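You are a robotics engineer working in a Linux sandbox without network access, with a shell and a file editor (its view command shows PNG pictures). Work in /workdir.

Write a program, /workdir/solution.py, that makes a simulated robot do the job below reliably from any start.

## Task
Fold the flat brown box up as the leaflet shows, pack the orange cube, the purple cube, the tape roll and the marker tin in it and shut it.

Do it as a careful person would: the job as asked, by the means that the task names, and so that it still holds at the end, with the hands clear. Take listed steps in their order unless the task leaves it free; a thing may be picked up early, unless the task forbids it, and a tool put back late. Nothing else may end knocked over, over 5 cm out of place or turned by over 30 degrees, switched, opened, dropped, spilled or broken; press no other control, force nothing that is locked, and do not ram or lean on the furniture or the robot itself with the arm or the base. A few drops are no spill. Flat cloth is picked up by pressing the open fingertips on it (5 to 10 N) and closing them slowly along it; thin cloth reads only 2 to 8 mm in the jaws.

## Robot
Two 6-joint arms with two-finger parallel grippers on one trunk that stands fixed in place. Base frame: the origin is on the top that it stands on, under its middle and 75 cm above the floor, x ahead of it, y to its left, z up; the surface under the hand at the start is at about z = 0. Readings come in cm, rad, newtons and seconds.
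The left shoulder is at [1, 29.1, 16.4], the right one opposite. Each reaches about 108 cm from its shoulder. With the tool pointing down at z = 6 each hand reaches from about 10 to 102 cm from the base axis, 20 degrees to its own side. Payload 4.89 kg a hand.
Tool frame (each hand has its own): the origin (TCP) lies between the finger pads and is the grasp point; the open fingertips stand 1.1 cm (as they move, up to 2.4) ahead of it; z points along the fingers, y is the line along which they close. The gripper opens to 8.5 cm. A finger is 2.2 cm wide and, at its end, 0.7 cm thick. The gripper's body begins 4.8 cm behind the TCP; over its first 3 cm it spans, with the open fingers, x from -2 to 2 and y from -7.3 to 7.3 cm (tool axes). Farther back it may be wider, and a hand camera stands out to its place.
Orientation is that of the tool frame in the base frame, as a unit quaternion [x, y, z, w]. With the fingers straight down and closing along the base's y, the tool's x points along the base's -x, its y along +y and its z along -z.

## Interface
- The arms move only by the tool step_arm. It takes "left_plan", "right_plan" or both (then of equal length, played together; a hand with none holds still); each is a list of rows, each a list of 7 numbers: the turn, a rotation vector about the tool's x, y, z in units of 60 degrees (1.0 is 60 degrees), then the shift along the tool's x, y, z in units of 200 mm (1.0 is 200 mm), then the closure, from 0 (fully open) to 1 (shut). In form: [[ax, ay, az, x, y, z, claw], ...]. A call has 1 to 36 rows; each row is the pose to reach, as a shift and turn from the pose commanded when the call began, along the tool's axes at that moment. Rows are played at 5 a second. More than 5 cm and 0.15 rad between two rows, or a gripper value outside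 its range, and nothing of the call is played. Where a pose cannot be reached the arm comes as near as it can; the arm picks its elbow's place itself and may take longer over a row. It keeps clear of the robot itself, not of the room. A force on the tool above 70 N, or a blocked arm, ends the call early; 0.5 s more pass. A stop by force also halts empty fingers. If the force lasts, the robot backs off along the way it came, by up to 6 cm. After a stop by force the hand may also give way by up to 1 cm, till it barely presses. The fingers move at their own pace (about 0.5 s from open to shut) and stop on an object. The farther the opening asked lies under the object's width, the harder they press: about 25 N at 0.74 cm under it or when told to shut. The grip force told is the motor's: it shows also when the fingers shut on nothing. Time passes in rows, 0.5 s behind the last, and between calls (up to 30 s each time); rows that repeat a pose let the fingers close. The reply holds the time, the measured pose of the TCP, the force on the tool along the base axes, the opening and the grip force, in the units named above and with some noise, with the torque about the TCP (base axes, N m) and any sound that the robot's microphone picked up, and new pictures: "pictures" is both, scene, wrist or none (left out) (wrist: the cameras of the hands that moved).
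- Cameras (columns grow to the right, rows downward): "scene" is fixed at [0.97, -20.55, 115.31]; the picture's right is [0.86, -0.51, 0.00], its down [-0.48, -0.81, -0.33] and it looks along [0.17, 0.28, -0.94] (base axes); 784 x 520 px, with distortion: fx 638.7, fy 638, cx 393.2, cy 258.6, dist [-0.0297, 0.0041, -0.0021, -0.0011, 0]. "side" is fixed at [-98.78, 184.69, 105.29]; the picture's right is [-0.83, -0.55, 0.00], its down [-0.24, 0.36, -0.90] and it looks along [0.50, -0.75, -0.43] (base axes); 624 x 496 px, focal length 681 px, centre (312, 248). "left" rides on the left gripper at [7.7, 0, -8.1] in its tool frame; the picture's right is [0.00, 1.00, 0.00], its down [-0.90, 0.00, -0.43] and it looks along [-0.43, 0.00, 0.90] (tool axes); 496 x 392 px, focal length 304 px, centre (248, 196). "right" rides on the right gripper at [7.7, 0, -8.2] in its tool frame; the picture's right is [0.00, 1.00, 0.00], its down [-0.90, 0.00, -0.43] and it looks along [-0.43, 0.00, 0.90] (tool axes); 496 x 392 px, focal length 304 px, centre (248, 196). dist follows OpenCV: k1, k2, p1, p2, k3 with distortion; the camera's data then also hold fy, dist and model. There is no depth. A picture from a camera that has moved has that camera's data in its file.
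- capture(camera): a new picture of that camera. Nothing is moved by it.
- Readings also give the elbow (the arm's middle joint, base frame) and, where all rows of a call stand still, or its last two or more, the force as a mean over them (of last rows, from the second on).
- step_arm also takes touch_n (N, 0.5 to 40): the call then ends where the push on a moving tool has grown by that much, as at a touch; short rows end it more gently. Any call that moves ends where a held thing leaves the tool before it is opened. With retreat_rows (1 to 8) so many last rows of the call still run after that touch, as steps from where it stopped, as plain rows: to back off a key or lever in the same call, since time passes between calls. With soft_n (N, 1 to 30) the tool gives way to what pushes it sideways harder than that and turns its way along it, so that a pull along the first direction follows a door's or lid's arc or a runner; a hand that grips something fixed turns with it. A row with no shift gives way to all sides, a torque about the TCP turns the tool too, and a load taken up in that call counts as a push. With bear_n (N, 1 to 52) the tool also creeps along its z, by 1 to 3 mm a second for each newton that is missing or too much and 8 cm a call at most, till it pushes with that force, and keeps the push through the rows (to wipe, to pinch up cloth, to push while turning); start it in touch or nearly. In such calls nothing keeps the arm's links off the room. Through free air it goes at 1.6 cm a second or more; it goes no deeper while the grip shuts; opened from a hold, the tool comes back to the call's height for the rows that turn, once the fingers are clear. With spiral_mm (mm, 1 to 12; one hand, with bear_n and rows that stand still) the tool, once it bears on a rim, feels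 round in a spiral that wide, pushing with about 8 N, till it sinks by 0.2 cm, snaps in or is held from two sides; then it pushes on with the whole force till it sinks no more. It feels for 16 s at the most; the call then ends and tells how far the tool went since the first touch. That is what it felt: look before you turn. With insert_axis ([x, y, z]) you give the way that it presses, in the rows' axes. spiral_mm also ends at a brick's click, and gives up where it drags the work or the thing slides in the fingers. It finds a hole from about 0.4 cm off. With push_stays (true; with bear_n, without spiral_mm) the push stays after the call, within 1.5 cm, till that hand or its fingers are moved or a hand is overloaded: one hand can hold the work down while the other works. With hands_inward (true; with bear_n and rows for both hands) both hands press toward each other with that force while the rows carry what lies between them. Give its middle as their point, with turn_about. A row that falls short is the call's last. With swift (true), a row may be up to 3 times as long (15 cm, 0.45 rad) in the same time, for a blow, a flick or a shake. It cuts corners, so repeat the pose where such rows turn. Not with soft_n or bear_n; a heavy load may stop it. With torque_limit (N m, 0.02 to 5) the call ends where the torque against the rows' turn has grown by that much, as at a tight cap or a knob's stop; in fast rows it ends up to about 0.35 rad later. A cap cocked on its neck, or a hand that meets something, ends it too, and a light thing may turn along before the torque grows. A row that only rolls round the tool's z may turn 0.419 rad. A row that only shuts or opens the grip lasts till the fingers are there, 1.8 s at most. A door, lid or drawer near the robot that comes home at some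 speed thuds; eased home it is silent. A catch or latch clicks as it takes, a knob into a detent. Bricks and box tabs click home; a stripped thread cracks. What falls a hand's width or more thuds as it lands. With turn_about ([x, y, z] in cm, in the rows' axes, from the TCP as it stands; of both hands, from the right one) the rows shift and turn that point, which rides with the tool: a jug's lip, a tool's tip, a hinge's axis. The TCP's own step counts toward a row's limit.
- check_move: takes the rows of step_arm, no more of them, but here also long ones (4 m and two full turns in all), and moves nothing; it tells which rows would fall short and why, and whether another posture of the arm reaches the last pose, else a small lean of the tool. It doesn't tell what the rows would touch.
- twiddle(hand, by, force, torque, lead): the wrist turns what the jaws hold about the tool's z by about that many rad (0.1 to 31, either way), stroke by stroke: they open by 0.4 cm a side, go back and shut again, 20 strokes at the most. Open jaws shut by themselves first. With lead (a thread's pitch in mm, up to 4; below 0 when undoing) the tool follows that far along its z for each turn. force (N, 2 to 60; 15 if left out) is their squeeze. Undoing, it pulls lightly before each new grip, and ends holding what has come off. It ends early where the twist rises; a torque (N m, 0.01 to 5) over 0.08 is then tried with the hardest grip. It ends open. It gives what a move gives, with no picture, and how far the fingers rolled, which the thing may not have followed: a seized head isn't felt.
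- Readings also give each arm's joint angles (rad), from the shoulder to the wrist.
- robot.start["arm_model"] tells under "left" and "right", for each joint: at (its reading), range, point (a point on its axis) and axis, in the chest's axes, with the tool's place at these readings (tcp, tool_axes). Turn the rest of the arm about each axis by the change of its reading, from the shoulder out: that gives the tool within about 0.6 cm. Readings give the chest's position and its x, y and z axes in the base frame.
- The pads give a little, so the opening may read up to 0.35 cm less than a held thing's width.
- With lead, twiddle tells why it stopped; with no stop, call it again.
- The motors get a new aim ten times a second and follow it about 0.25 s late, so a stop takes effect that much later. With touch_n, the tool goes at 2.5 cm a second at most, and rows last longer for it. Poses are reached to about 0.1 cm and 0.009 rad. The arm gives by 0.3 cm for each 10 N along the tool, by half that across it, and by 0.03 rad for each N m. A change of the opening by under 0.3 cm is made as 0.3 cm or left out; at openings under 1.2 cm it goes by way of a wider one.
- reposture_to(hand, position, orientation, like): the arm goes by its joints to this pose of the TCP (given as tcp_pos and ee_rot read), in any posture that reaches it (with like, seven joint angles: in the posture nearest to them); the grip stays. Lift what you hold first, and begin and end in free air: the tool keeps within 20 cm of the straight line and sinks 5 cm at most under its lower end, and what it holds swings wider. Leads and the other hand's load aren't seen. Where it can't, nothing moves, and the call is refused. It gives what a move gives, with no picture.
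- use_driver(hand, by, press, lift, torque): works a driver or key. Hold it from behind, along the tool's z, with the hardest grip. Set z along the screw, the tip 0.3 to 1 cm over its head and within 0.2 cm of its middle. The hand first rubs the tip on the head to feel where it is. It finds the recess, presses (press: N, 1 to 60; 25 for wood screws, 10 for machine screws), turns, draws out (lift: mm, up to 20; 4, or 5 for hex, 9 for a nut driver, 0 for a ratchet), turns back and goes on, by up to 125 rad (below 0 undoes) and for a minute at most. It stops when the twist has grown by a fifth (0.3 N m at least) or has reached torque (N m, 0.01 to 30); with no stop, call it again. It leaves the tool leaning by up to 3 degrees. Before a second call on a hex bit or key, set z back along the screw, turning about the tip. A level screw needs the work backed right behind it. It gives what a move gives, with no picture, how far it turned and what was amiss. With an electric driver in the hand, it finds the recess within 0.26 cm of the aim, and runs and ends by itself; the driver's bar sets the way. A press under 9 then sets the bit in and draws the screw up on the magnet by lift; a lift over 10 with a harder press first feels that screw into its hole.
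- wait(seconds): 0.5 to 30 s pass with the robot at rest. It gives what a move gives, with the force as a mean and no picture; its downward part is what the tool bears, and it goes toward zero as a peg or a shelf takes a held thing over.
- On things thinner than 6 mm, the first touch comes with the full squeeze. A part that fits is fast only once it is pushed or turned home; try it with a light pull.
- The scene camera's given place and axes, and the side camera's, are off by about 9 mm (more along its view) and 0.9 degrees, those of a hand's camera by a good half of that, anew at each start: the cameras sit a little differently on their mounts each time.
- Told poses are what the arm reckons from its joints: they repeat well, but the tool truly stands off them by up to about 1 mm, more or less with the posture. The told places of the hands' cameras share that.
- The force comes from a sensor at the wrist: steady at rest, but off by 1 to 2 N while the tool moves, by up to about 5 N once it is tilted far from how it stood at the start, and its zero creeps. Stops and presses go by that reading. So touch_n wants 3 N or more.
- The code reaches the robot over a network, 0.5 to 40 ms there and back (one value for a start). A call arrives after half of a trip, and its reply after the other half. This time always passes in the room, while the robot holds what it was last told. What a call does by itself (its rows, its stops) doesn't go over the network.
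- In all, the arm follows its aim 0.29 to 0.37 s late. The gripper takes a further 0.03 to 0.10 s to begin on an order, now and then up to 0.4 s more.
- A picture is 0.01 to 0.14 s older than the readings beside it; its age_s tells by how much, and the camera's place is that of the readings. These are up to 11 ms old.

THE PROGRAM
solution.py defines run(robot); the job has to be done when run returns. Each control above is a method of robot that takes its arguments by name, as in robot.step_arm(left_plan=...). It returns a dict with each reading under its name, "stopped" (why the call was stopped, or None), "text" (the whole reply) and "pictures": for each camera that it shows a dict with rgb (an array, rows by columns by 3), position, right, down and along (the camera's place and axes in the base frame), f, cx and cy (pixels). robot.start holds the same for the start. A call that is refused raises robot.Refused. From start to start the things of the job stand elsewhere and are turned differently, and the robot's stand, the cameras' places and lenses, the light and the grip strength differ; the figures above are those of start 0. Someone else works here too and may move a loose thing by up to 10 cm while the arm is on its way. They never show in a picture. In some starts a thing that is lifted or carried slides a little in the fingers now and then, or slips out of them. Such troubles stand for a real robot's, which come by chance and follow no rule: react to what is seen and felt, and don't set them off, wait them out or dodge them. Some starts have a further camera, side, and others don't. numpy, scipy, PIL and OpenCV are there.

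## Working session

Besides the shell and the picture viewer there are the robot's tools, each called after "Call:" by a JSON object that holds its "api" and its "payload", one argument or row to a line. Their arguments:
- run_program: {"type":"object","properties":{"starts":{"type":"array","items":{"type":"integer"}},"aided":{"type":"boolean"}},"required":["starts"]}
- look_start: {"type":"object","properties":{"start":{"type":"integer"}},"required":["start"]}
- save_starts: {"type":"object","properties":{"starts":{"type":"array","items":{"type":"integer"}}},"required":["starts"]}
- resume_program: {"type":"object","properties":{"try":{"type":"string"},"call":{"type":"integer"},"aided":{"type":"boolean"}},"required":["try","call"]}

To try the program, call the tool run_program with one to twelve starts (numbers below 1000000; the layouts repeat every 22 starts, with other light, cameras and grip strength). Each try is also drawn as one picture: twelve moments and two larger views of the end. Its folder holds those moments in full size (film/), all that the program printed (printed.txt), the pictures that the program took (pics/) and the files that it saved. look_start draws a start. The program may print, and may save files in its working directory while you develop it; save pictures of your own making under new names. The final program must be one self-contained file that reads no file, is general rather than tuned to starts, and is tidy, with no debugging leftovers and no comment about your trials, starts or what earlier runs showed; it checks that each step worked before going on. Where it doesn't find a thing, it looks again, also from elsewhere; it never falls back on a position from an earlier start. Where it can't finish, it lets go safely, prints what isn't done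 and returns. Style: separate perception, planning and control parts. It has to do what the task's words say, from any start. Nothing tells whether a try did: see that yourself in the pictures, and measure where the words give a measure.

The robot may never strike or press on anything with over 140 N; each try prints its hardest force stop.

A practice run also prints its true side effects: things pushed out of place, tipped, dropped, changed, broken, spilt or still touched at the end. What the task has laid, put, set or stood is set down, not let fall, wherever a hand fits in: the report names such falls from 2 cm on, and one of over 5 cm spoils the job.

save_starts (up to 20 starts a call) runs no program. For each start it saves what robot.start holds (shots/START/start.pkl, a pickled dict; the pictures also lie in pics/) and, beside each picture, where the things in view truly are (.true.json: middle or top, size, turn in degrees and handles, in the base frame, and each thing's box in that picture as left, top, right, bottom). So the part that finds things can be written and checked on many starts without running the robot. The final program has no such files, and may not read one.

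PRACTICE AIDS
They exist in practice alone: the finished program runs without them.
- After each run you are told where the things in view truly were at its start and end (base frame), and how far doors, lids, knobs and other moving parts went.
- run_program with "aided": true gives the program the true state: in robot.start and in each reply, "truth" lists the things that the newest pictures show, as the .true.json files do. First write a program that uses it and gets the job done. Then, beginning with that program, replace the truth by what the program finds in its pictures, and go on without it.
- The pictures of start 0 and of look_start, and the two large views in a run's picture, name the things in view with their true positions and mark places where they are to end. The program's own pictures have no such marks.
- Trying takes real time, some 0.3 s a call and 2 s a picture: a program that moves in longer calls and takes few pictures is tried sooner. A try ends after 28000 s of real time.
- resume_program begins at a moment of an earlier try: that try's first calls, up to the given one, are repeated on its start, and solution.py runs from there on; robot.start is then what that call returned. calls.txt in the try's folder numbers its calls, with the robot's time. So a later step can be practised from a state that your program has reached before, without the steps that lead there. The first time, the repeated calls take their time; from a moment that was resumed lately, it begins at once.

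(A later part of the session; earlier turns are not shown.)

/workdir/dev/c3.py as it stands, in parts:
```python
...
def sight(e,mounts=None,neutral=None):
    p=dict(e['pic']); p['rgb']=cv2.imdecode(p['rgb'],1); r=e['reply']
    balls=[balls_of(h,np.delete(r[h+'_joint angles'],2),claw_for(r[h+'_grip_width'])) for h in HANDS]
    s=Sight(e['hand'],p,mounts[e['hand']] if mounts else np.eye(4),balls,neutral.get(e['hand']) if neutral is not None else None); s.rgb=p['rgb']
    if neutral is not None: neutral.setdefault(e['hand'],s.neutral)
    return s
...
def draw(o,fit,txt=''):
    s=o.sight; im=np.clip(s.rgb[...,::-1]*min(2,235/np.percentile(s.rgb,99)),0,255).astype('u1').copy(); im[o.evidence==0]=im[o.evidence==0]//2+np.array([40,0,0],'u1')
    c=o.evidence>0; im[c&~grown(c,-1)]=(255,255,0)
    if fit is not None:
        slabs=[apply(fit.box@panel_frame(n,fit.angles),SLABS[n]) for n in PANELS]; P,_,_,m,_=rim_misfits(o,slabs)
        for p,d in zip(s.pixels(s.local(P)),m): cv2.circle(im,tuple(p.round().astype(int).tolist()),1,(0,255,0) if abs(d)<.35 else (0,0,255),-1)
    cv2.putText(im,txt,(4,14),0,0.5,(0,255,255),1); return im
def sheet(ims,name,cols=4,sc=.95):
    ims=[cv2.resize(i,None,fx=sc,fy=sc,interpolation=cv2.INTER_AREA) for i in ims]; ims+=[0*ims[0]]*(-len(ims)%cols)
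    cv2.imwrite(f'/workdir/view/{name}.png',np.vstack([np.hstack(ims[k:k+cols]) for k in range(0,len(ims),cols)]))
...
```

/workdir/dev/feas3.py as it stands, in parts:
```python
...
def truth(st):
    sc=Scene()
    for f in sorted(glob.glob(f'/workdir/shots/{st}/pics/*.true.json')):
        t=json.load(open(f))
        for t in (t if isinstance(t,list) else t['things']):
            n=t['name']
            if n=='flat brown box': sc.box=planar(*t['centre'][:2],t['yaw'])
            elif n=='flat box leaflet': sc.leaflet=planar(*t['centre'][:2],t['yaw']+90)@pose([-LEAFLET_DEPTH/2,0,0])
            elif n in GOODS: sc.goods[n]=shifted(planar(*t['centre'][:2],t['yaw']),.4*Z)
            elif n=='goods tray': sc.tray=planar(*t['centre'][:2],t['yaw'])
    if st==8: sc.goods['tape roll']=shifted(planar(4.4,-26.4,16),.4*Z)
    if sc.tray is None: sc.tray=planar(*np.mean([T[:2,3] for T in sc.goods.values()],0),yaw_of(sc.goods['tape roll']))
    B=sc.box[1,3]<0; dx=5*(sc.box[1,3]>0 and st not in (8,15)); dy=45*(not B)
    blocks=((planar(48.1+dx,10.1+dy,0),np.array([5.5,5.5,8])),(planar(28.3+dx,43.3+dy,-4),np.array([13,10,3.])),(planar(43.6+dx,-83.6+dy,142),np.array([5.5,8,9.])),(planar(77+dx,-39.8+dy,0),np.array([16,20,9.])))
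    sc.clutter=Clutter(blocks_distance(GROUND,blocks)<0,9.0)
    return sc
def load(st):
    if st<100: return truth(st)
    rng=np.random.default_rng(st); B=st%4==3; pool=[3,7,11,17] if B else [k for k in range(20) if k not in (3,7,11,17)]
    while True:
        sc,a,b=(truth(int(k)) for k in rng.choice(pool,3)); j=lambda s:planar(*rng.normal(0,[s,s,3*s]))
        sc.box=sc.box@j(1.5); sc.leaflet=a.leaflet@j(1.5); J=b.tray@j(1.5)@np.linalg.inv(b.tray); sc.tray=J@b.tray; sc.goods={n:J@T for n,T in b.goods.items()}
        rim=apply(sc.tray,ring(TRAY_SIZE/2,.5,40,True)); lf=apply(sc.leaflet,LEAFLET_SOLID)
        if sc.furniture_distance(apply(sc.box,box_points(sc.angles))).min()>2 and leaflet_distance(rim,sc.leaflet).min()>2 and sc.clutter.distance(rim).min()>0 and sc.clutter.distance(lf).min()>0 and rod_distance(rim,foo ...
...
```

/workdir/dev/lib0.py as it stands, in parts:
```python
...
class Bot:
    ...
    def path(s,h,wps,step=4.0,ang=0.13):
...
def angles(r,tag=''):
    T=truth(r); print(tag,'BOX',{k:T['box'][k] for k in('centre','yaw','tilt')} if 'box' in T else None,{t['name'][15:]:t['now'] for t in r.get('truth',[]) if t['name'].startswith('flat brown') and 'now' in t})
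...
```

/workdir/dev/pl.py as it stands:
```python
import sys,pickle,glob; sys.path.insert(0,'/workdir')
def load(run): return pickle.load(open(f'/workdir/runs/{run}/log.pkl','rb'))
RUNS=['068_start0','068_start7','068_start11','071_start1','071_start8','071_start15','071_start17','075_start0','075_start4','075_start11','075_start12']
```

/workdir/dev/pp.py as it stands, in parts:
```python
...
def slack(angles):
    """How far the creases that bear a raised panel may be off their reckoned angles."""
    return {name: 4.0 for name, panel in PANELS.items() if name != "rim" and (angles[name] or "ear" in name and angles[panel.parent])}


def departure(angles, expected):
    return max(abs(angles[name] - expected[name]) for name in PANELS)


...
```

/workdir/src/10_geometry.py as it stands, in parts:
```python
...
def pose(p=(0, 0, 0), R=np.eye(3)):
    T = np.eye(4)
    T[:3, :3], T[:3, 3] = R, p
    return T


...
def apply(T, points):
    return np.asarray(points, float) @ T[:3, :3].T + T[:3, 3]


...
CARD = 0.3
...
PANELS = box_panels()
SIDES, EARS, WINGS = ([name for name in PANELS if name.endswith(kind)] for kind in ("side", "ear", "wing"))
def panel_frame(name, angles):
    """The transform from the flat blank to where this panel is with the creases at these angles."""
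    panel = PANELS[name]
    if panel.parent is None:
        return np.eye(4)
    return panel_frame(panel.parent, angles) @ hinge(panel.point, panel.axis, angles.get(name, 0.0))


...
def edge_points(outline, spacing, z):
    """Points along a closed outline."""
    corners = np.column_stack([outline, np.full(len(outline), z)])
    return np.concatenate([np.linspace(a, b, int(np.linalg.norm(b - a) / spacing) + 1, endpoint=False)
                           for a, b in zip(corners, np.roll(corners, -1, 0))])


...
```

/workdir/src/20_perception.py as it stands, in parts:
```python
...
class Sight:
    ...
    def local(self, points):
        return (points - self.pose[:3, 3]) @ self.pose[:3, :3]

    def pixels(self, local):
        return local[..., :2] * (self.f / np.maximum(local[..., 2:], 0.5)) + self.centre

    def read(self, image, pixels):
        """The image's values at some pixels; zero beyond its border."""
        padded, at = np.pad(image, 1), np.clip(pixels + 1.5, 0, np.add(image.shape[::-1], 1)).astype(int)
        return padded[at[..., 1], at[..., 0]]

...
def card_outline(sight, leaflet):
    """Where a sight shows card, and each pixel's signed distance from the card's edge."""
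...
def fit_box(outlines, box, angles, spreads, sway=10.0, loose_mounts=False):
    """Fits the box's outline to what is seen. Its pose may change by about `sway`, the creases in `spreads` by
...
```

```bash
cd /workdir && grep -v KEY runs/080_start13/printed.txt | cut -c1-160
```

```text
   pattern leaflet 0.67
   survey fit 0.99 0.89 571.5
   pattern leaflet 0.93
   pattern tray 1.0
     = find_furniture True call 32 log 11 ([11.2, 20.5], 10)
      T find_furniture err=(-0.2, -0.0, 0, 0)
   pattern orange cube 0.54
   pattern purple cube 0.73
   pattern tape roll 0.77
   pattern marker tin 0.95
   pattern leaflet 0.93
   survey fit 0.99 0.95 931.5
   pattern leaflet 0.96
   pattern tray 1.0
     = find_furniture True call 42 log 15 ([11.2, 20.6], 10)
      T find_furniture err=(-0.2, -0.0, 0, 0)
plan right side right 3.0 2.4 off -5 z [ 0.  0. -1.] t 110
   confirm 1.0 0.99 49.5 0.07 0.2
      T confirm_box err=(-0.2, 0.0, 0, 0)
   press [-1.2 14.6 53.1] [-3.3  5.8 50. ] [ 0.    0.02 -0.01]
   pin [-6.6 -5.   0.4] [ 0.2 -0.  -1. ] [-3.3  5.8 50. ]
   edge [15.15 -5.03 -0.03] [ 3.7 -1.4 -0.8]
   edge [15.12 -5.03  0.01] [ 6.5  0.  -1.1]
   edge [15.05 -5.03 -0.02] [11.3 -0.  -0.3]
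   edge [15.02 -5.01  0.05] [13.3 -2.5  0.3]
   edge [14.99 -5.    0.05] [15.4 -0.8 -0.7]
   peak [ 6.7 -4.9  2.6] F [ 2.4 -1.1  9.5] w 0.0 call 61
   fit 0.95 0.98 93.0 {'right side': 85}
     = find_box True call 65 log 18 ([11.5, 20.6], 10)
      T find_box RBE=-7.3 RFE=-7.3 Rside=83.9 err=(0.2, -0.1, 0, 0)
  move to [19. 16.] 15.0 for left side 2.7
   confirm 0.89 0.98 27.0 0.21 0.1
      T confirm_box err=(-0.0, 0.0, 0, 0)
   fit 1.0 0.98 139.0 {}
     = find_box True call 75 log 20 ([19.2, 15.9], 15)
      T find_box err=(0.1, 0.1, 0, 0)
plan left side left 2.7 2.1 off 0 z [ 0.  0. -1.] t 201
   confirm 1.0 0.99 67.5 0.3 0.5
      T confirm_box err=(-0.2, 0.1, 0, 0)
   press [ -8.4 -11.4  49.2] [-3.4 -2.9 49.1] [ 0.   -0.01 -0.01]
   pin [ 6.6 -0.   0.3] [ 0.   0.4 -0.9] [-3.4 -2.9 49.1]
   edge [-14.71   0.05   0.02] [-3.9  0.4 -0.4]
   edge [-14.62   0.03   0.02] [-11.2   0.6   0.3]
   edge [-14.58   0.04   0.02] [-12.7   0.4   0.6]
   edge [-14.55   0.05   0.  ] [-13.6   0.4   0.5]
   edge [-14.51   0.06   0.  ] [-15.9  -0.3   0.8]
   peak [-6.5 -0.1  2.5] F [-1.  -0.  10.9] w 0.0 call 94
   fit 1.0 0.98 140.0 {'left side': 84}
     = find_box True call 98 log 23 ([18.9, 15.9], 15)
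      T find_box LBE=-4.6 LFE=-4.6 Lside=83.1 err=(-0.1, 0.1, 0, 0)
plan right front ear right 3.0 2.7 off 0 z [ 0.  0. -1.] t 258
   confirm 1.0 0.98 81.0 0.28 0.3
      T confirm_box err=(-0.0, -0.2, 0, 0)
   press [-3.7  9.7 37.9] [-1.   5.6 39.2] [0. 0. 0.]
   pin [-4.9  5.   0.4] [ 0.1  0.1 -1. ] [-1.   5.6 39.2]
   ear push 1.1
   peak [ 6.  -6.8  2. ] F [-0.6 -1.3  0.3] w 0.0 call 110
   fit 0.94 0.97 127.5 {}
     = find_box True call 114 log 26 ([19.1, 15.9], 16)
      T find_box RFE=81.4 Rside=80.3 err=(-0.0, 0.1, 1, 0)
plan right front ear right 3.0 2.7 off 0 z [ 0.  0. -1.] t 297
   confirm 0.88 0.97 81.0 0.22 0.1
      T confirm_box err=(-0.1, -0.1, 1, 0)
   press [-3.9 10.4 41.2] [-1.9  1.3 38.5] [0.   0.03 0.01]
   pin [-5.   4.9  0.4] [ 0.1  0.1 -1. ] [-1.9  1.3 38.5]
   ear push 2.5
   peak [ 6.1 -6.7  2. ] F [-1.2 -2.   0.8] w 0.0 call 125
   fit 0.95 0.96 118.5 {}
     = find_box True call 129 log 29 ([18.9, 16.0], 15)
      T find_box RFE=85.4 err=(-0.0, 0.3, 0, 0)
plan left front ear right 2.9 1.7 off 0 z [-0.2  0.  -1. ] t 330
   confirm 0.99 0.99 94.0 0.11 0.2
      T confirm_box err=(-0.1, 0.2, 0, 0)
   press [-11.4   2.7  42.8] [-4.4  1.6 39.8] [0.   0.01 0.  ]
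   pin [5.  5.  0.4] [-0.2  0.  -1. ] [-4.4  1.6 39.8]
STOP stopped in row 30 (left hand): the force on the tool passed its limit at 70 N (the readings are from after the stop); the commanded pose is now the measure
RETRY the right hand's move ended early (stopped in row 30 (left hand): the force on the tool passed its limit at 70 N (the readings are from after the stop); t
   fit 1.0 0.98 133.0 {}
     = find_box True call 145 log 32 ([22.4, 20.0], 21)
      T find_box LFE=4.3 err=(-0.0, 0.1, 0, 0)
  move to [21. 14.] 0.0 for right back ear 2.9
   confirm 1.0 0.99 24.5 0.11 0.1
      T confirm_box err=(-0.1, 0.1, 0, 0)
   fit 0.99 0.98 144.5 {}
     = find_box True call 155 log 34 ([20.8, 14.0], 0)
      T find_box Rside=84.1 err=(-0.2, 0.2, 0, 0)
plan right back ear left 2.6 2.6 off 0 z [ 0.  0. -1.] t 394
   confirm 0.94 0.98 87.0 0.35 0.0
      T confirm_box err=(-0.0, -0.1, 0, 0)
   press [ -5.7 -11.3  40.9] [-2.5 -5.  39.3] [ 0.   -0.02  0.  ]
   pin [-5.  -5.   0.2] [ 0.  0. -1.] [-2.5 -5.  39.3]
   ear push 1.1
   peak [6.1 6.8 2. ] F [-0.9  1.   0.7] w 0.0 call 166
   fit 0.99 0.98 99.0 {}
     = find_box True call 170 log 37 ([21.0, 13.7], 0)
      T find_box RBE=82.7 Rside=80.6 err=(0.0, -0.1, 0, 0)
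plan right back ear left 3.0 3.0 off 0 z [ 0.  0. -1.] t 431
   confirm 0.89 0.96 83.5 0.1 0.1
      T confirm_box err=(-0.0, -0.1, 0, 0)
   press [ -5.5 -10.9  40.7] [-2.8 -5.4 39.1] [ 0.   -0.01  0.  ]
   pin [-5.  -5.   0.3] [ 0.  0. -1.] [-2.8 -5.4 39.1]
   ear push 1.6
   peak [6.1 6.8 2. ] F [-0.9  1.3 -0.3] w 0.0 call 181
   fit 1.0 0.98 96.0 {}
     = find_box True call 185 log 40 ([21.0, 13.7], 0)
      T find_box RBE=86.2 err=(0.1, -0.1, 0, 0)
plan right back ear left 3.0 3.0 off 0 z [ 0.  0. -1.] t 464
   confirm 0.92 0.96 83.5 0.11 0.1
      T confirm_box err=(0.0, -0.2, 0, 0)
   press [ -4.8 -10.   38.1] [-2.  -5.4 39. ] [ 0.   -0.01  0.  ]
   pin [-5.  -5.   0.3] [ 0.  0. -1.] [-2.  -5.4 39. ]
   ear push 2.3
   peak [6.  6.8 2. ] F [-1.1  1.5  0.3] w 0.0 call 196
   fit 1.0 0.98 102.0 {}
     = find_box True call 200 log 43 ([21.0, 13.7], 0)
      T find_box err=(0.1, -0.1, 0, 0)
  move to [22. 15.] 10.0 for left front ear 2.8
   confirm 1.0 0.99 38.0 0.28 0.3
      T confirm_box err=(-0.1, -0.1, 0, 0)
   fit 0.98 0.99 132.5 {}
     = find_box True call 210 log 45 ([21.8, 15.3], 10)
      T find_box Rside=84.3 err=(-0.2, 0.3, 0, 0)
plan left front ear right 2.8 2.8 off 0 z [ 0.  0. -1.] t 518
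   confirm 0.99 0.99 82.5 0.13 0.3
      T confirm_box err=(-0.2, 0.2, 1, 0)
   press [-8.2  2.1 38.4] [-4.6  1.6 40.5] [-0.01  0.   -0.01]
   pin [5.  4.9 0.2] [ 0.  0. -1.] [-4.6  1.6 40.5]
   ear push 1.3
   peak [-6.  -6.7  2. ] F [ 0.6 -0.8  0.1] w 0.0 call 221
   fit 0.98 0.98 146.5 {}
     = find_box True call 225 log 48 ([21.9, 15.0], 10)
      T find_box LFE=84.1 Lside=79.9 err=(-0.1, 0.0, 0, 0)
Stopped, because left front ear: the right hand's move ended early (stopped in row 30 (left hand): the force on the tool passed its limit at 70 N (the readings 
real 564.4118704795837
```

```bash
cd /workdir && ls runs/080_start13 runs/080_start13/film | head -40; sed -n 128,146p runs/080_start13/calls.txt | cut -c1-400; cat dev/lg.py; sed -n 1,60p dev/c3.py
```

```text
runs/080_start13:
calls.txt
film
film.png
log.pkl
pics
printed.txt
solution.py

runs/080_start13/film:
00_0s.png
01_30s.png
02_51s.png
03_88s.png
04_136s.png
05_163s.png
06_207s.png
07_244s.png
08_302s.png
09_381s.png
10_453s.png
11_558s.png
128 329.9 s step_arm
129 330.0 s capture
130 336.8 s step_arm
131 338.1 s step_arm
132 343.2 s step_arm
133 343.3 s capture
134 343.4 s capture
135 345.1 s step_arm
136 347.2 s step_arm
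137 349.9 s step_arm
138 351.5 s step_arm
139 353.6 s step_arm
140 360.4 s step_arm
141 362.1 s step_arm
142 363.6 s step_arm
143 365.1 s step_arm
144 367.7 s step_arm
145 367.7 s capture
146 374.6 s step_arm
import pickle,sys,cv2,numpy as np
# lg.py run  -> list ; lg.py run out cols scale idx...
L=pickle.load(open(f'/workdir/runs/{sys.argv[1]}/log.pkl','rb'))
if len(sys.argv)==2: print(' '.join(f"{i}:{e['tag'].replace(' ','_')}/{e['hand'][0]}" for i,e in enumerate(L))); sys.exit()
cols,sc=int(sys.argv[3]),float(sys.argv[4]); ims=[]
for i in map(int,sys.argv[5:]):
    e=L[i]; im=cv2.imdecode(e['pic']['rgb'],1)[...,::-1].copy(); im=cv2.resize(im,(int(496*sc),int(392*sc)),interpolation=cv2.INTER_CUBIC if sc>1 else cv2.INTER_AREA)
    im=np.clip(im.astype(float)*min(2.0,235/np.percentile(im,99)),0,255).astype(np.uint8)
    cv2.putText(im,f"{i} {e['tag']} {e['hand']}",(4,14),0,0.5,(0,255,255),1); ims.append(im)
ims+=[0*ims[0]]*(-len(ims)%cols)
cv2.imwrite(f'/workdir/view/{sys.argv[2]}.png',np.vstack([np.hstack(ims[k:k+cols]) for k in range(0,len(ims),cols)]))
import sys,time; sys.path.insert(0,'/workdir/dev')
from pl import *
from pp import *
np.set_printoptions(precision=2,suppress=True,linewidth=220)
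def sight(e,mounts=None,neutral=None):
    p=dict(e['pic']); p['rgb']=cv2.imdecode(p['rgb'],1); r=e['reply']
    balls=[balls_of(h,np.delete(r[h+'_joint angles'],2),claw_for(r[h+'_grip_width'])) for h in HANDS]
    s=Sight(e['hand'],p,mounts[e['hand']] if mounts else np.eye(4),balls,neutral.get(e['hand']) if neutral is not None else None); s.rgb=p['rgb']
    if neutral is not None: neutral.setdefault(e['hand'],s.neutral)
    return s
def xyz(T): return np.array([*T[:2,3],yaw_of(T)])
def err(T,G,period=360): d=np.linalg.inv(G)@T; return np.array([*d[:2,3],wrap(yaw_of(d),period)])
def draw(o,fit,txt=''):
    s=o.sight; im=np.clip(s.rgb[...,::-1]*min(2,235/np.percentile(s.rgb,99)),0,255).astype('u1').copy(); im[o.evidence==0]=im[o.evidence==0]//2+np.array([40,0,0],'u1')
    c=o.evidence>0; im[c&~grown(c,-1)]=(255,255,0)
    if fit is not None:
        slabs=[apply(fit.box@panel_frame(n,fit.angles),SLABS[n]) for n in PANELS]; P,_,_,m,_=rim_misfits(o,slabs)
        for p,d in zip(s.pixels(s.local(P)),m): cv2.circle(im,tuple(p.round().astype(int).tolist()),1,(0,255,0) if abs(d)<.35 else (0,0,255),-1)
    cv2.putText(im,txt,(4,14),0,0.5,(0,255,255),1); return im
def sheet(ims,name,cols=4,sc=.95):
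    ims=[cv2.resize(i,None,fx=sc,fy=sc,interpolation=cv2.INTER_AREA) for i in ims]; ims+=[0*ims[0]]*(-len(ims)%cols)
    cv2.imwrite(f'/workdir/view/{name}.png',np.vstack([np.hstack(ims[k:k+cols]) for k in range(0,len(ims),cols)]))
FLAT=dict.fromkeys(PANELS,0.0)
if __name__=='__main__':
  for r in sys.argv[1:] or RUNS:
    L=load(r); N={}; es=[e for e in L if e['tag']=='survey']
    if not es: continue
    t=time.time(); S=[sight(e,None,N) for e in es]; g=L[len(es)]; t1=time.time()
    lf,m=find_pattern(S,'leaflet',planar(42,0,0),(24,42,45),(1.5,1.5,5)); t2=time.time()
    tr,mt=find_pattern(S,'tray',planar(28,0,0),(30,85,90),(2,2,9)); t3=time.time()
    print(r,len(S),'leaflet',err(lf,g['leaflet']),round(m,2),'tray',xyz(tr),xyz(g['tray']) if g['tray'] is not None else None,round(mt,2),np.diff([t,t1,t2,t3]))
    for n in GOODS:
        T,m=find_pattern(S,n,tr,(16,16,45*('cube' in n)),(.6,.6,10)); print('   ',n,err(T,g['goods'][n],90) if n in g['goods'] else xyz(T),round(m,2),end='')
    t4=time.time(); O=[card_outline(s,lf) for s in S]; C=box_candidates(O,FLAT,planar(25,0,0),(26,50,180),4); t5=time.time()
    F=[fit_box(O,c,FLAT,{}) for c in C]; f=max(F,key=lambda f:f.overlap); t6=time.time(); f2=fit_box(O,f.box,FLAT,{},loose_mounts=True)
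    print('\n    box',[round(k.overlap,2) for k in F],err(f.box,g['box']),round(f.agreement,2),'calib',err(f2.box,g['box']),round(f2.agreement,2),round(f2.overlap,3),np.diff([t3,t4,t5,t6]),flush=True)
    for s in S: s.pose=s.pose@f2.mounts[s.hand]
    sheet([draw(o,f2) for o in O],'a')
```

View /workdir/runs/080_start13/film.png

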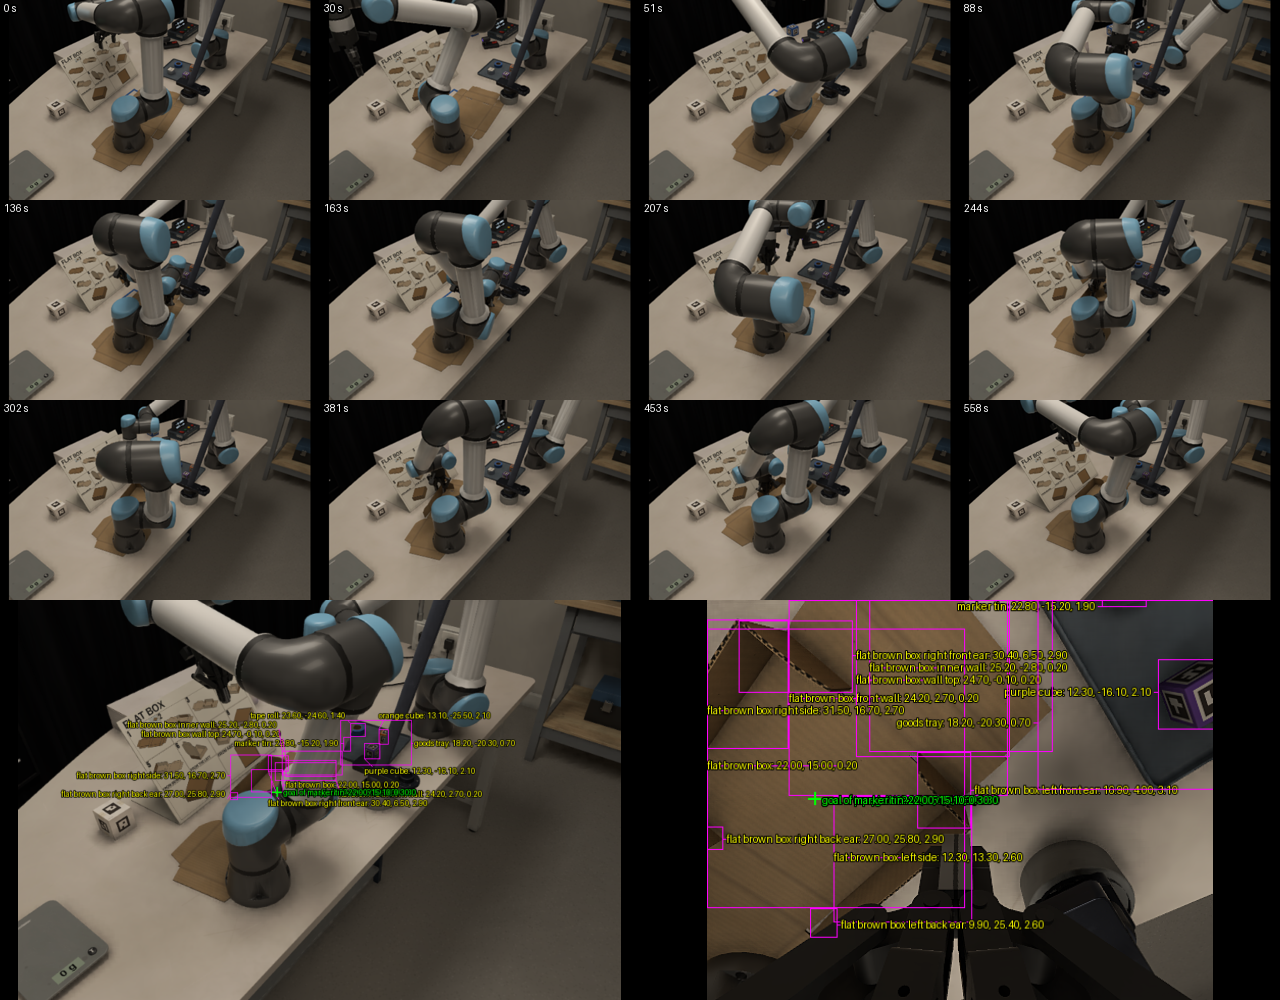

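```bash
cd /workdir && python3 dev/lg.py 080_start13 a 3 1.0 29 30 31 32 46 47; cat dev/pl.py
```

```text
import sys,pickle,glob; sys.path.insert(0,'/workdir')
def load(run): return pickle.load(open(f'/workdir/runs/{run}/log.pkl','rb'))
RUNS=['068_start0','068_start7','068_start11','071_start1','071_start8','071_start15','071_start17','075_start0','075_start4','075_start11','075_start12']
```

View /workdir/view/a.png

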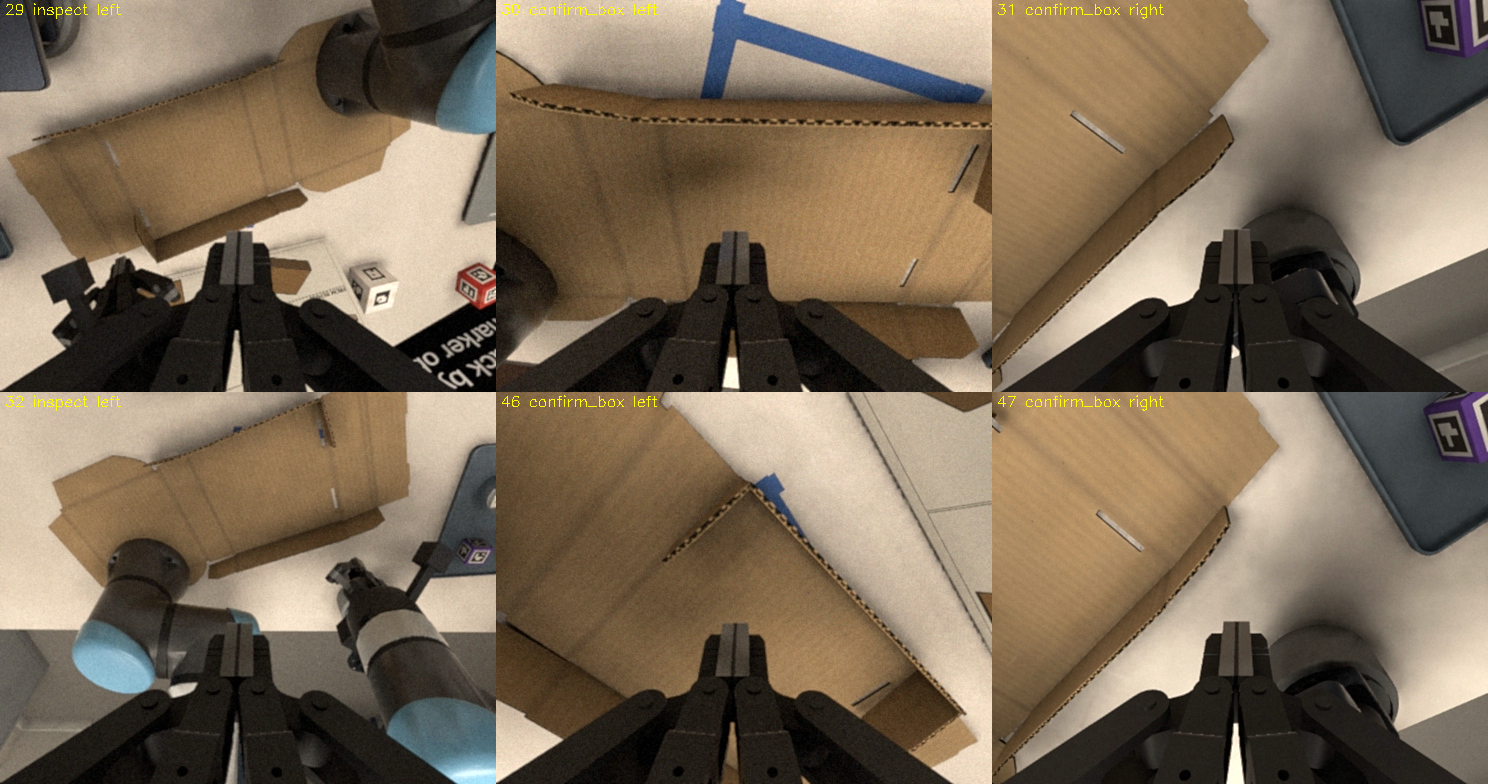

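```bash
cd /workdir && cat > dev/e1.py <<'EOF'
import sys,time; sys.path.insert(0,'/workdir/dev')
from c3 import *
def stands_out(eyes, points, angles):
    covered = False
    for name, panel in PANELS.items():
        T = np.linalg.inv(panel_frame(name, angles) @ pose(CARD / 2 * Z))
        start, end = apply(T, eyes)[:, None], apply(T, points)
        hit = (start + (end - start) * start[..., 2:] / (start - end)[..., 2:])[..., :2]
        covered |= ((hit > panel.outline.min(0) - 0.3) & (hit < panel.outline.max(0) + 0.3)).all(-1)
    return ~covered
def inner(name,angles):
    o=PANELS[name].outline; m=o.mean(0)
    return apply(panel_frame(name,angles),edge_points(m+0.7*(o-m),1.5,CARD/2))
for r in sys.argv[1:]:
    L=load(r); true={}
    for i,e in enumerate(L):
        for t in e['truth'] or []:
            if t['name'].startswith('flat brown') and 'now' in t: true[t['name'][15:]]=t['now']
        if e['tag']!='inspect' or min(e['angles'][s] for s in SIDES)<70: continue
        s=sight(e,e['mounts'],e['neutral']); O=[card_outline(s,e['leaflet'])]
        box=L[i+1]['box'] if i+1<len(L) else e['box']
        base={**e['angles'],**{n:84 if true.get(n,0)>40 else 0 for n in EARS}}
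        out=[]
        for n in EARS:
            shapes=[{**base,n:84},{**base,n:0}]
            eye=apply(np.linalg.inv(box),s.pose[:3,3])[None]
            vis=lambda P: s.read(O[0].evidence,s.pixels(s.local(apply(box,P))))!=0
            tell=max((stands_out(eye,inner(n,a),b)[0]&vis(inner(n,a))).mean() for a,b in (shapes,shapes[::-1]))
            F=[fit_box(O,box,a,{**slack(a),n:25.0}) for a in shapes]
            sc=[f.overlap-0.0005*departure(f.angles,a) for f,a in zip(F,shapes)]
            k=int(np.argmax(sc)); ok=(k==0)==(base[n]>40)
            out.append(f"{n[0]}{n.split()[1][0]} {base[n]:2} tell {tell:.2f} d {1000*(sc[0]-sc[1]):4.0f} a {F[k].angles[n]:4.0f} {'ok ' if ok else 'BAD'}")
        print(r,i,' | '.join(out),flush=True)
EOF
OMP_NUM_THREADS=1 python3 dev/e1.py 080_start13 080_start0 > /tmp/a.txt & OMP_NUM_THREADS=1 python3 dev/e1.py 080_start6 080_start11 > /tmp/b.txt; wait; cat /tmp/a.txt /tmp/b.txt
```

```text
080_start13 23 rf  0 tell 0.64 d   -6 a   -8 ok  | rb  0 tell 0.45 d   -1 a   -7 ok  | lf  0 tell 1.00 d  -14 a   -4 ok  | lb  0 tell 0.36 d   -6 a   -4 ok 
080_start13 26 rf 84 tell 0.45 d   15 a   81 ok  | rb  0 tell 0.64 d  -10 a  -10 ok  | lf  0 tell 0.00 d   -4 a   -4 ok  | lb  0 tell 0.00 d   -2 a   -5 ok 
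080_start13 29 rf 84 tell 0.27 d    6 a   82 ok  | rb  0 tell 0.64 d   -5 a  -13 ok  | lf  0 tell 0.00 d    0 a   84 BAD | lb  0 tell 0.00 d   -2 a   -5 ok 
080_start13 32 rf 84 tell 0.00 d   -0 a    3 BAD | rb  0 tell 0.00 d   -1 a   -6 ok  | lf  0 tell 0.91 d  -13 a    5 ok  | lb  0 tell 0.64 d  -16 a   -5 ok 
080_start13 34 rf 84 tell 0.45 d   14 a   86 ok  | rb  0 tell 0.91 d   -3 a   -7 ok  | lf  0 tell 0.73 d   -7 a    6 ok  | lb  0 tell 0.91 d   -7 a   -7 ok 
080_start13 37 rf 84 tell 0.91 d   24 a   87 ok  | rb 84 tell 0.36 d    4 a   86 ok  | lf  0 tell 0.36 d   -1 a    5 ok  | lb  0 tell 0.27 d   -3 a   -4 ok 
080_start13 40 rf 84 tell 0.91 d   24 a   87 ok  | rb 84 tell 0.36 d    3 a   89 ok  | lf  0 tell 0.36 d   -1 a    5 ok  | lb  0 tell 0.27 d   -2 a   -4 ok 
080_start13 43 rf 84 tell 0.91 d   24 a   86 ok  | rb 84 tell 0.36 d    3 a   89 ok  | lf  0 tell 0.09 d    0 a   83 BAD | lb  0 tell 0.27 d   -1 a   -4 ok 
080_start13 45 rf 84 tell 0.82 d   12 a   85 ok  | rb 84 tell 0.91 d   12 a   92 ok  | lf  0 tell 0.73 d   -6 a    6 ok  | lb  0 tell 0.91 d   -7 a   -6 ok 
080_start13 48 rf 84 tell 0.00 d   -0 a    3 BAD | rb 84 tell 0.00 d   -0 a    3 BAD | lf 84 tell 0.27 d   10 a   85 ok  | lb  0 tell 0.73 d  -18 a   -6 ok 
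080_start0 23 rf  0 tell 0.18 d   -1 a    7 ok  | rb  0 tell 0.27 d   -2 a   -5 ok  | lf  0 tell 0.55 d  -13 a  -10 ok  | lb  0 tell 0.45 d   -5 a  -15 ok 
080_start0 26 rf 84 tell 0.55 d   13 a   87 ok  | rb  0 tell 0.82 d  -17 a   -6 ok  | lf  0 tell 0.64 d   -1 a  -10 ok  | lb  0 tell 0.82 d   -4 a  -12 ok 
080_start0 29 rf 84 tell 0.36 d   13 a   85 ok  | rb  0 tell 0.64 d  -11 a  -10 ok  | lf  0 tell 0.00 d   -5 a   -8 ok  | lb  0 tell 0.00 d   -4 a  -11 ok 
080_start0 32 rf 84 tell 0.55 d   10 a   82 ok  | rb  0 tell 0.64 d   -6 a   -6 ok  | lf 84 tell 0.45 d    7 a   86 ok  | lb  0 tell 0.09 d   -1 a    0 ok 
080_start0 35 rf 84 tell 0.55 d    9 a   90 ok  | rb  0 tell 0.82 d  -16 a   -7 ok  | lf 84 tell 0.64 d   10 a   89 ok  | lb  0 tell 0.82 d  -10 a  -13 ok 
080_start0 38 rf 84 tell 0.55 d   10 a   90 ok  | rb  0 tell 0.82 d  -16 a   -8 ok  | lf 84 tell 0.64 d   15 a   88 ok  | lb  0 tell 0.82 d  -10 a  -13 ok 
080_start0 41 rf 84 tell 0.36 d   17 a   86 ok  | rb  0 tell 0.64 d  -13 a  -10 ok  | lf 84 tell 0.00 d    0 a   84 ok  | lb  0 tell 0.00 d   -0 a  -12 ok 
080_start0 44 rf 84 tell 0.55 d   11 a   83 ok  | rb  0 tell 0.64 d   -7 a   -6 ok  | lf 84 tell 0.36 d    7 a   90 ok  | lb  0 tell 0.09 d    0 a   80 BAD
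080_start6 24 rf  0 tell 0.55 d  -10 a   -3 ok  | rb  0 tell 0.18 d   -2 a   -3 ok  | lf  0 tell 1.00 d  -13 a   -6 ok  | lb  0 tell 0.36 d  -12 a   -4 ok 
080_start6 27 rf  0 tell 0.18 d   -2 a   -3 ok  | rb  0 tell 0.00 d   -2 a   -2 ok  | lf 84 tell 0.00 d    0 a   84 ok  | lb  0 tell 0.64 d   -8 a   -7 ok 
080_start6 30 rf  0 tell 0.18 d   -1 a   -3 ok  | rb  0 tell 0.00 d   -1 a   -2 ok  | lf 84 tell 0.00 d    0 a   84 ok  | lb  0 tell 0.64 d   -6 a   -7 ok 
080_start6 33 rf  0 tell 0.18 d   -1 a   -4 ok  | rb  0 tell 0.00 d   -2 a   -2 ok  | lf 84 tell 0.00 d    0 a   84 ok  | lb  0 tell 0.64 d   -7 a   -7 ok 
080_start6 36 rf  0 tell 0.18 d   -1 a   -4 ok  | rb  0 tell 0.00 d   -1 a   -2 ok  | lf 84 tell 0.00 d    0 a   84 ok  | lb  0 tell 0.64 d   -8 a   -6 ok 
080_start6 39 rf  0 tell 0.18 d   -1 a   -3 ok  | rb  0 tell 0.00 d   -2 a   -2 ok  | lf 84 tell 0.00 d    0 a   84 ok  | lb  0 tell 0.64 d   -8 a   -7 ok 
080_start6 42 rf  0 tell 0.18 d   -2 a   -3 ok  | rb  0 tell 0.00 d   -2 a   -2 ok  | lf 84 tell 0.00 d    0 a   84 ok  | lb  0 tell 0.64 d   -8 a   -7 ok 
080_start6 45 rf  0 tell 0.18 d   -2 a   -2 ok  | rb  0 tell 0.00 d   -1 a   -2 ok  | lf 84 tell 0.00 d    0 a   84 ok  | lb  0 tell 0.64 d   -8 a   -7 ok 
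080_start11 30 rf  0 tell 0.55 d    2 a   84 BAD | rb  0 tell 0.55 d   -3 a   -7 ok  | lf  0 tell 0.64 d   -7 a   -9 ok  | lb  0 tell 1.00 d  -16 a   -9 ok 
080_start11 33 rf  0 tell 0.82 d  -16 a   -6 ok  | rb 84 tell 0.36 d    4 a   89 ok  | lf  0 tell 0.00 d   -3 a   -9 ok  | lb  0 tell 0.00 d   -2 a   -7 ok 
080_start11 36 rf  0 tell 0.82 d  -16 a   -6 ok  | rb 84 tell 0.36 d    3 a   92 ok  | lf  0 tell 0.00 d   -3 a   -9 ok  | lb  0 tell 0.00 d   -3 a   -7 ok 
080_start11 39 rf  0 tell 0.82 d  -16 a   -6 ok  | rb 84 tell 0.36 d    2 a   94 ok  | lf  0 tell 0.00 d   -3 a   -9 ok  | lb  0 tell 0.00 d   -2 a   -7 ok 
080_start11 42 rf  0 tell 0.55 d    7 a   82 BAD | rb 84 tell 0.55 d    9 a   85 ok  | lf  0 tell 0.55 d   -7 a  -10 ok  | lb  0 tell 1.00 d  -21 a   -9 ok 
080_start11 45 rf  0 tell 0.55 d    7 a   83 BAD | rb 84 tell 0.55 d    9 a   84 ok  | lf  0 tell 0.64 d   -6 a  -10 ok  | lb  0 tell 1.00 d  -20 a   -9 ok 
080_start11 48 rf  0 tell 0.55 d    8 a   83 BAD | rb 84 tell 0.55 d   10 a   85 ok  | lf  0 tell 0.64 d   -6 a  -10 ok  | lb  0 tell 1.00 d  -20 a  -10 ok 
080_start11 51 rf  0 tell 0.55 d    8 a   83 BAD | rb 84 tell 0.64 d    9 a   84 ok  | lf  0 tell 0.55 d   -8 a  -10 ok  | lb  0 tell 1.00 d  -20 a   -9 ok 
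```

```bash
cd /workdir && cat > dev/e2.py <<'EOF'
import sys,time; sys.path.insert(0,'/workdir/dev')
from c3 import *
r=sys.argv[1]; L=load(r); i=int(sys.argv[2]); e=L[i]; ims=[]
s=sight(e,e['mounts'],e['neutral']); O=[card_outline(s,e['leaflet'])]
for a in sys.argv[3:]:
    ch=eval(a); ang={**e['angles'],**ch}; f=fit_box(O,e['box'],ang,{**slack(ang),**{n:25.0 for n in ch}})
    print(round(f.overlap,3),round(f.agreement,2),{k:round(v) for k,v in f.angles.items() if v}); ims.append(draw(O[0],f,a))
sheet(ims,'a',2,1.5)
EOF
python3 dev/e2.py 080_start11 48 "{'right back ear':84,'right front ear':0}" "{'right back ear':84,'right front ear':84}"
```

```text
0.982 0.99 {'right side': 78, 'right front ear': 24, 'right back ear': 85, 'left side': 85, 'left front ear': -7, 'left back ear': -4}
0.982 0.98 {'right side': 78, 'right front ear': 83, 'right back ear': 85, 'left side': 85, 'left front ear': -7, 'left back ear': -4}
```

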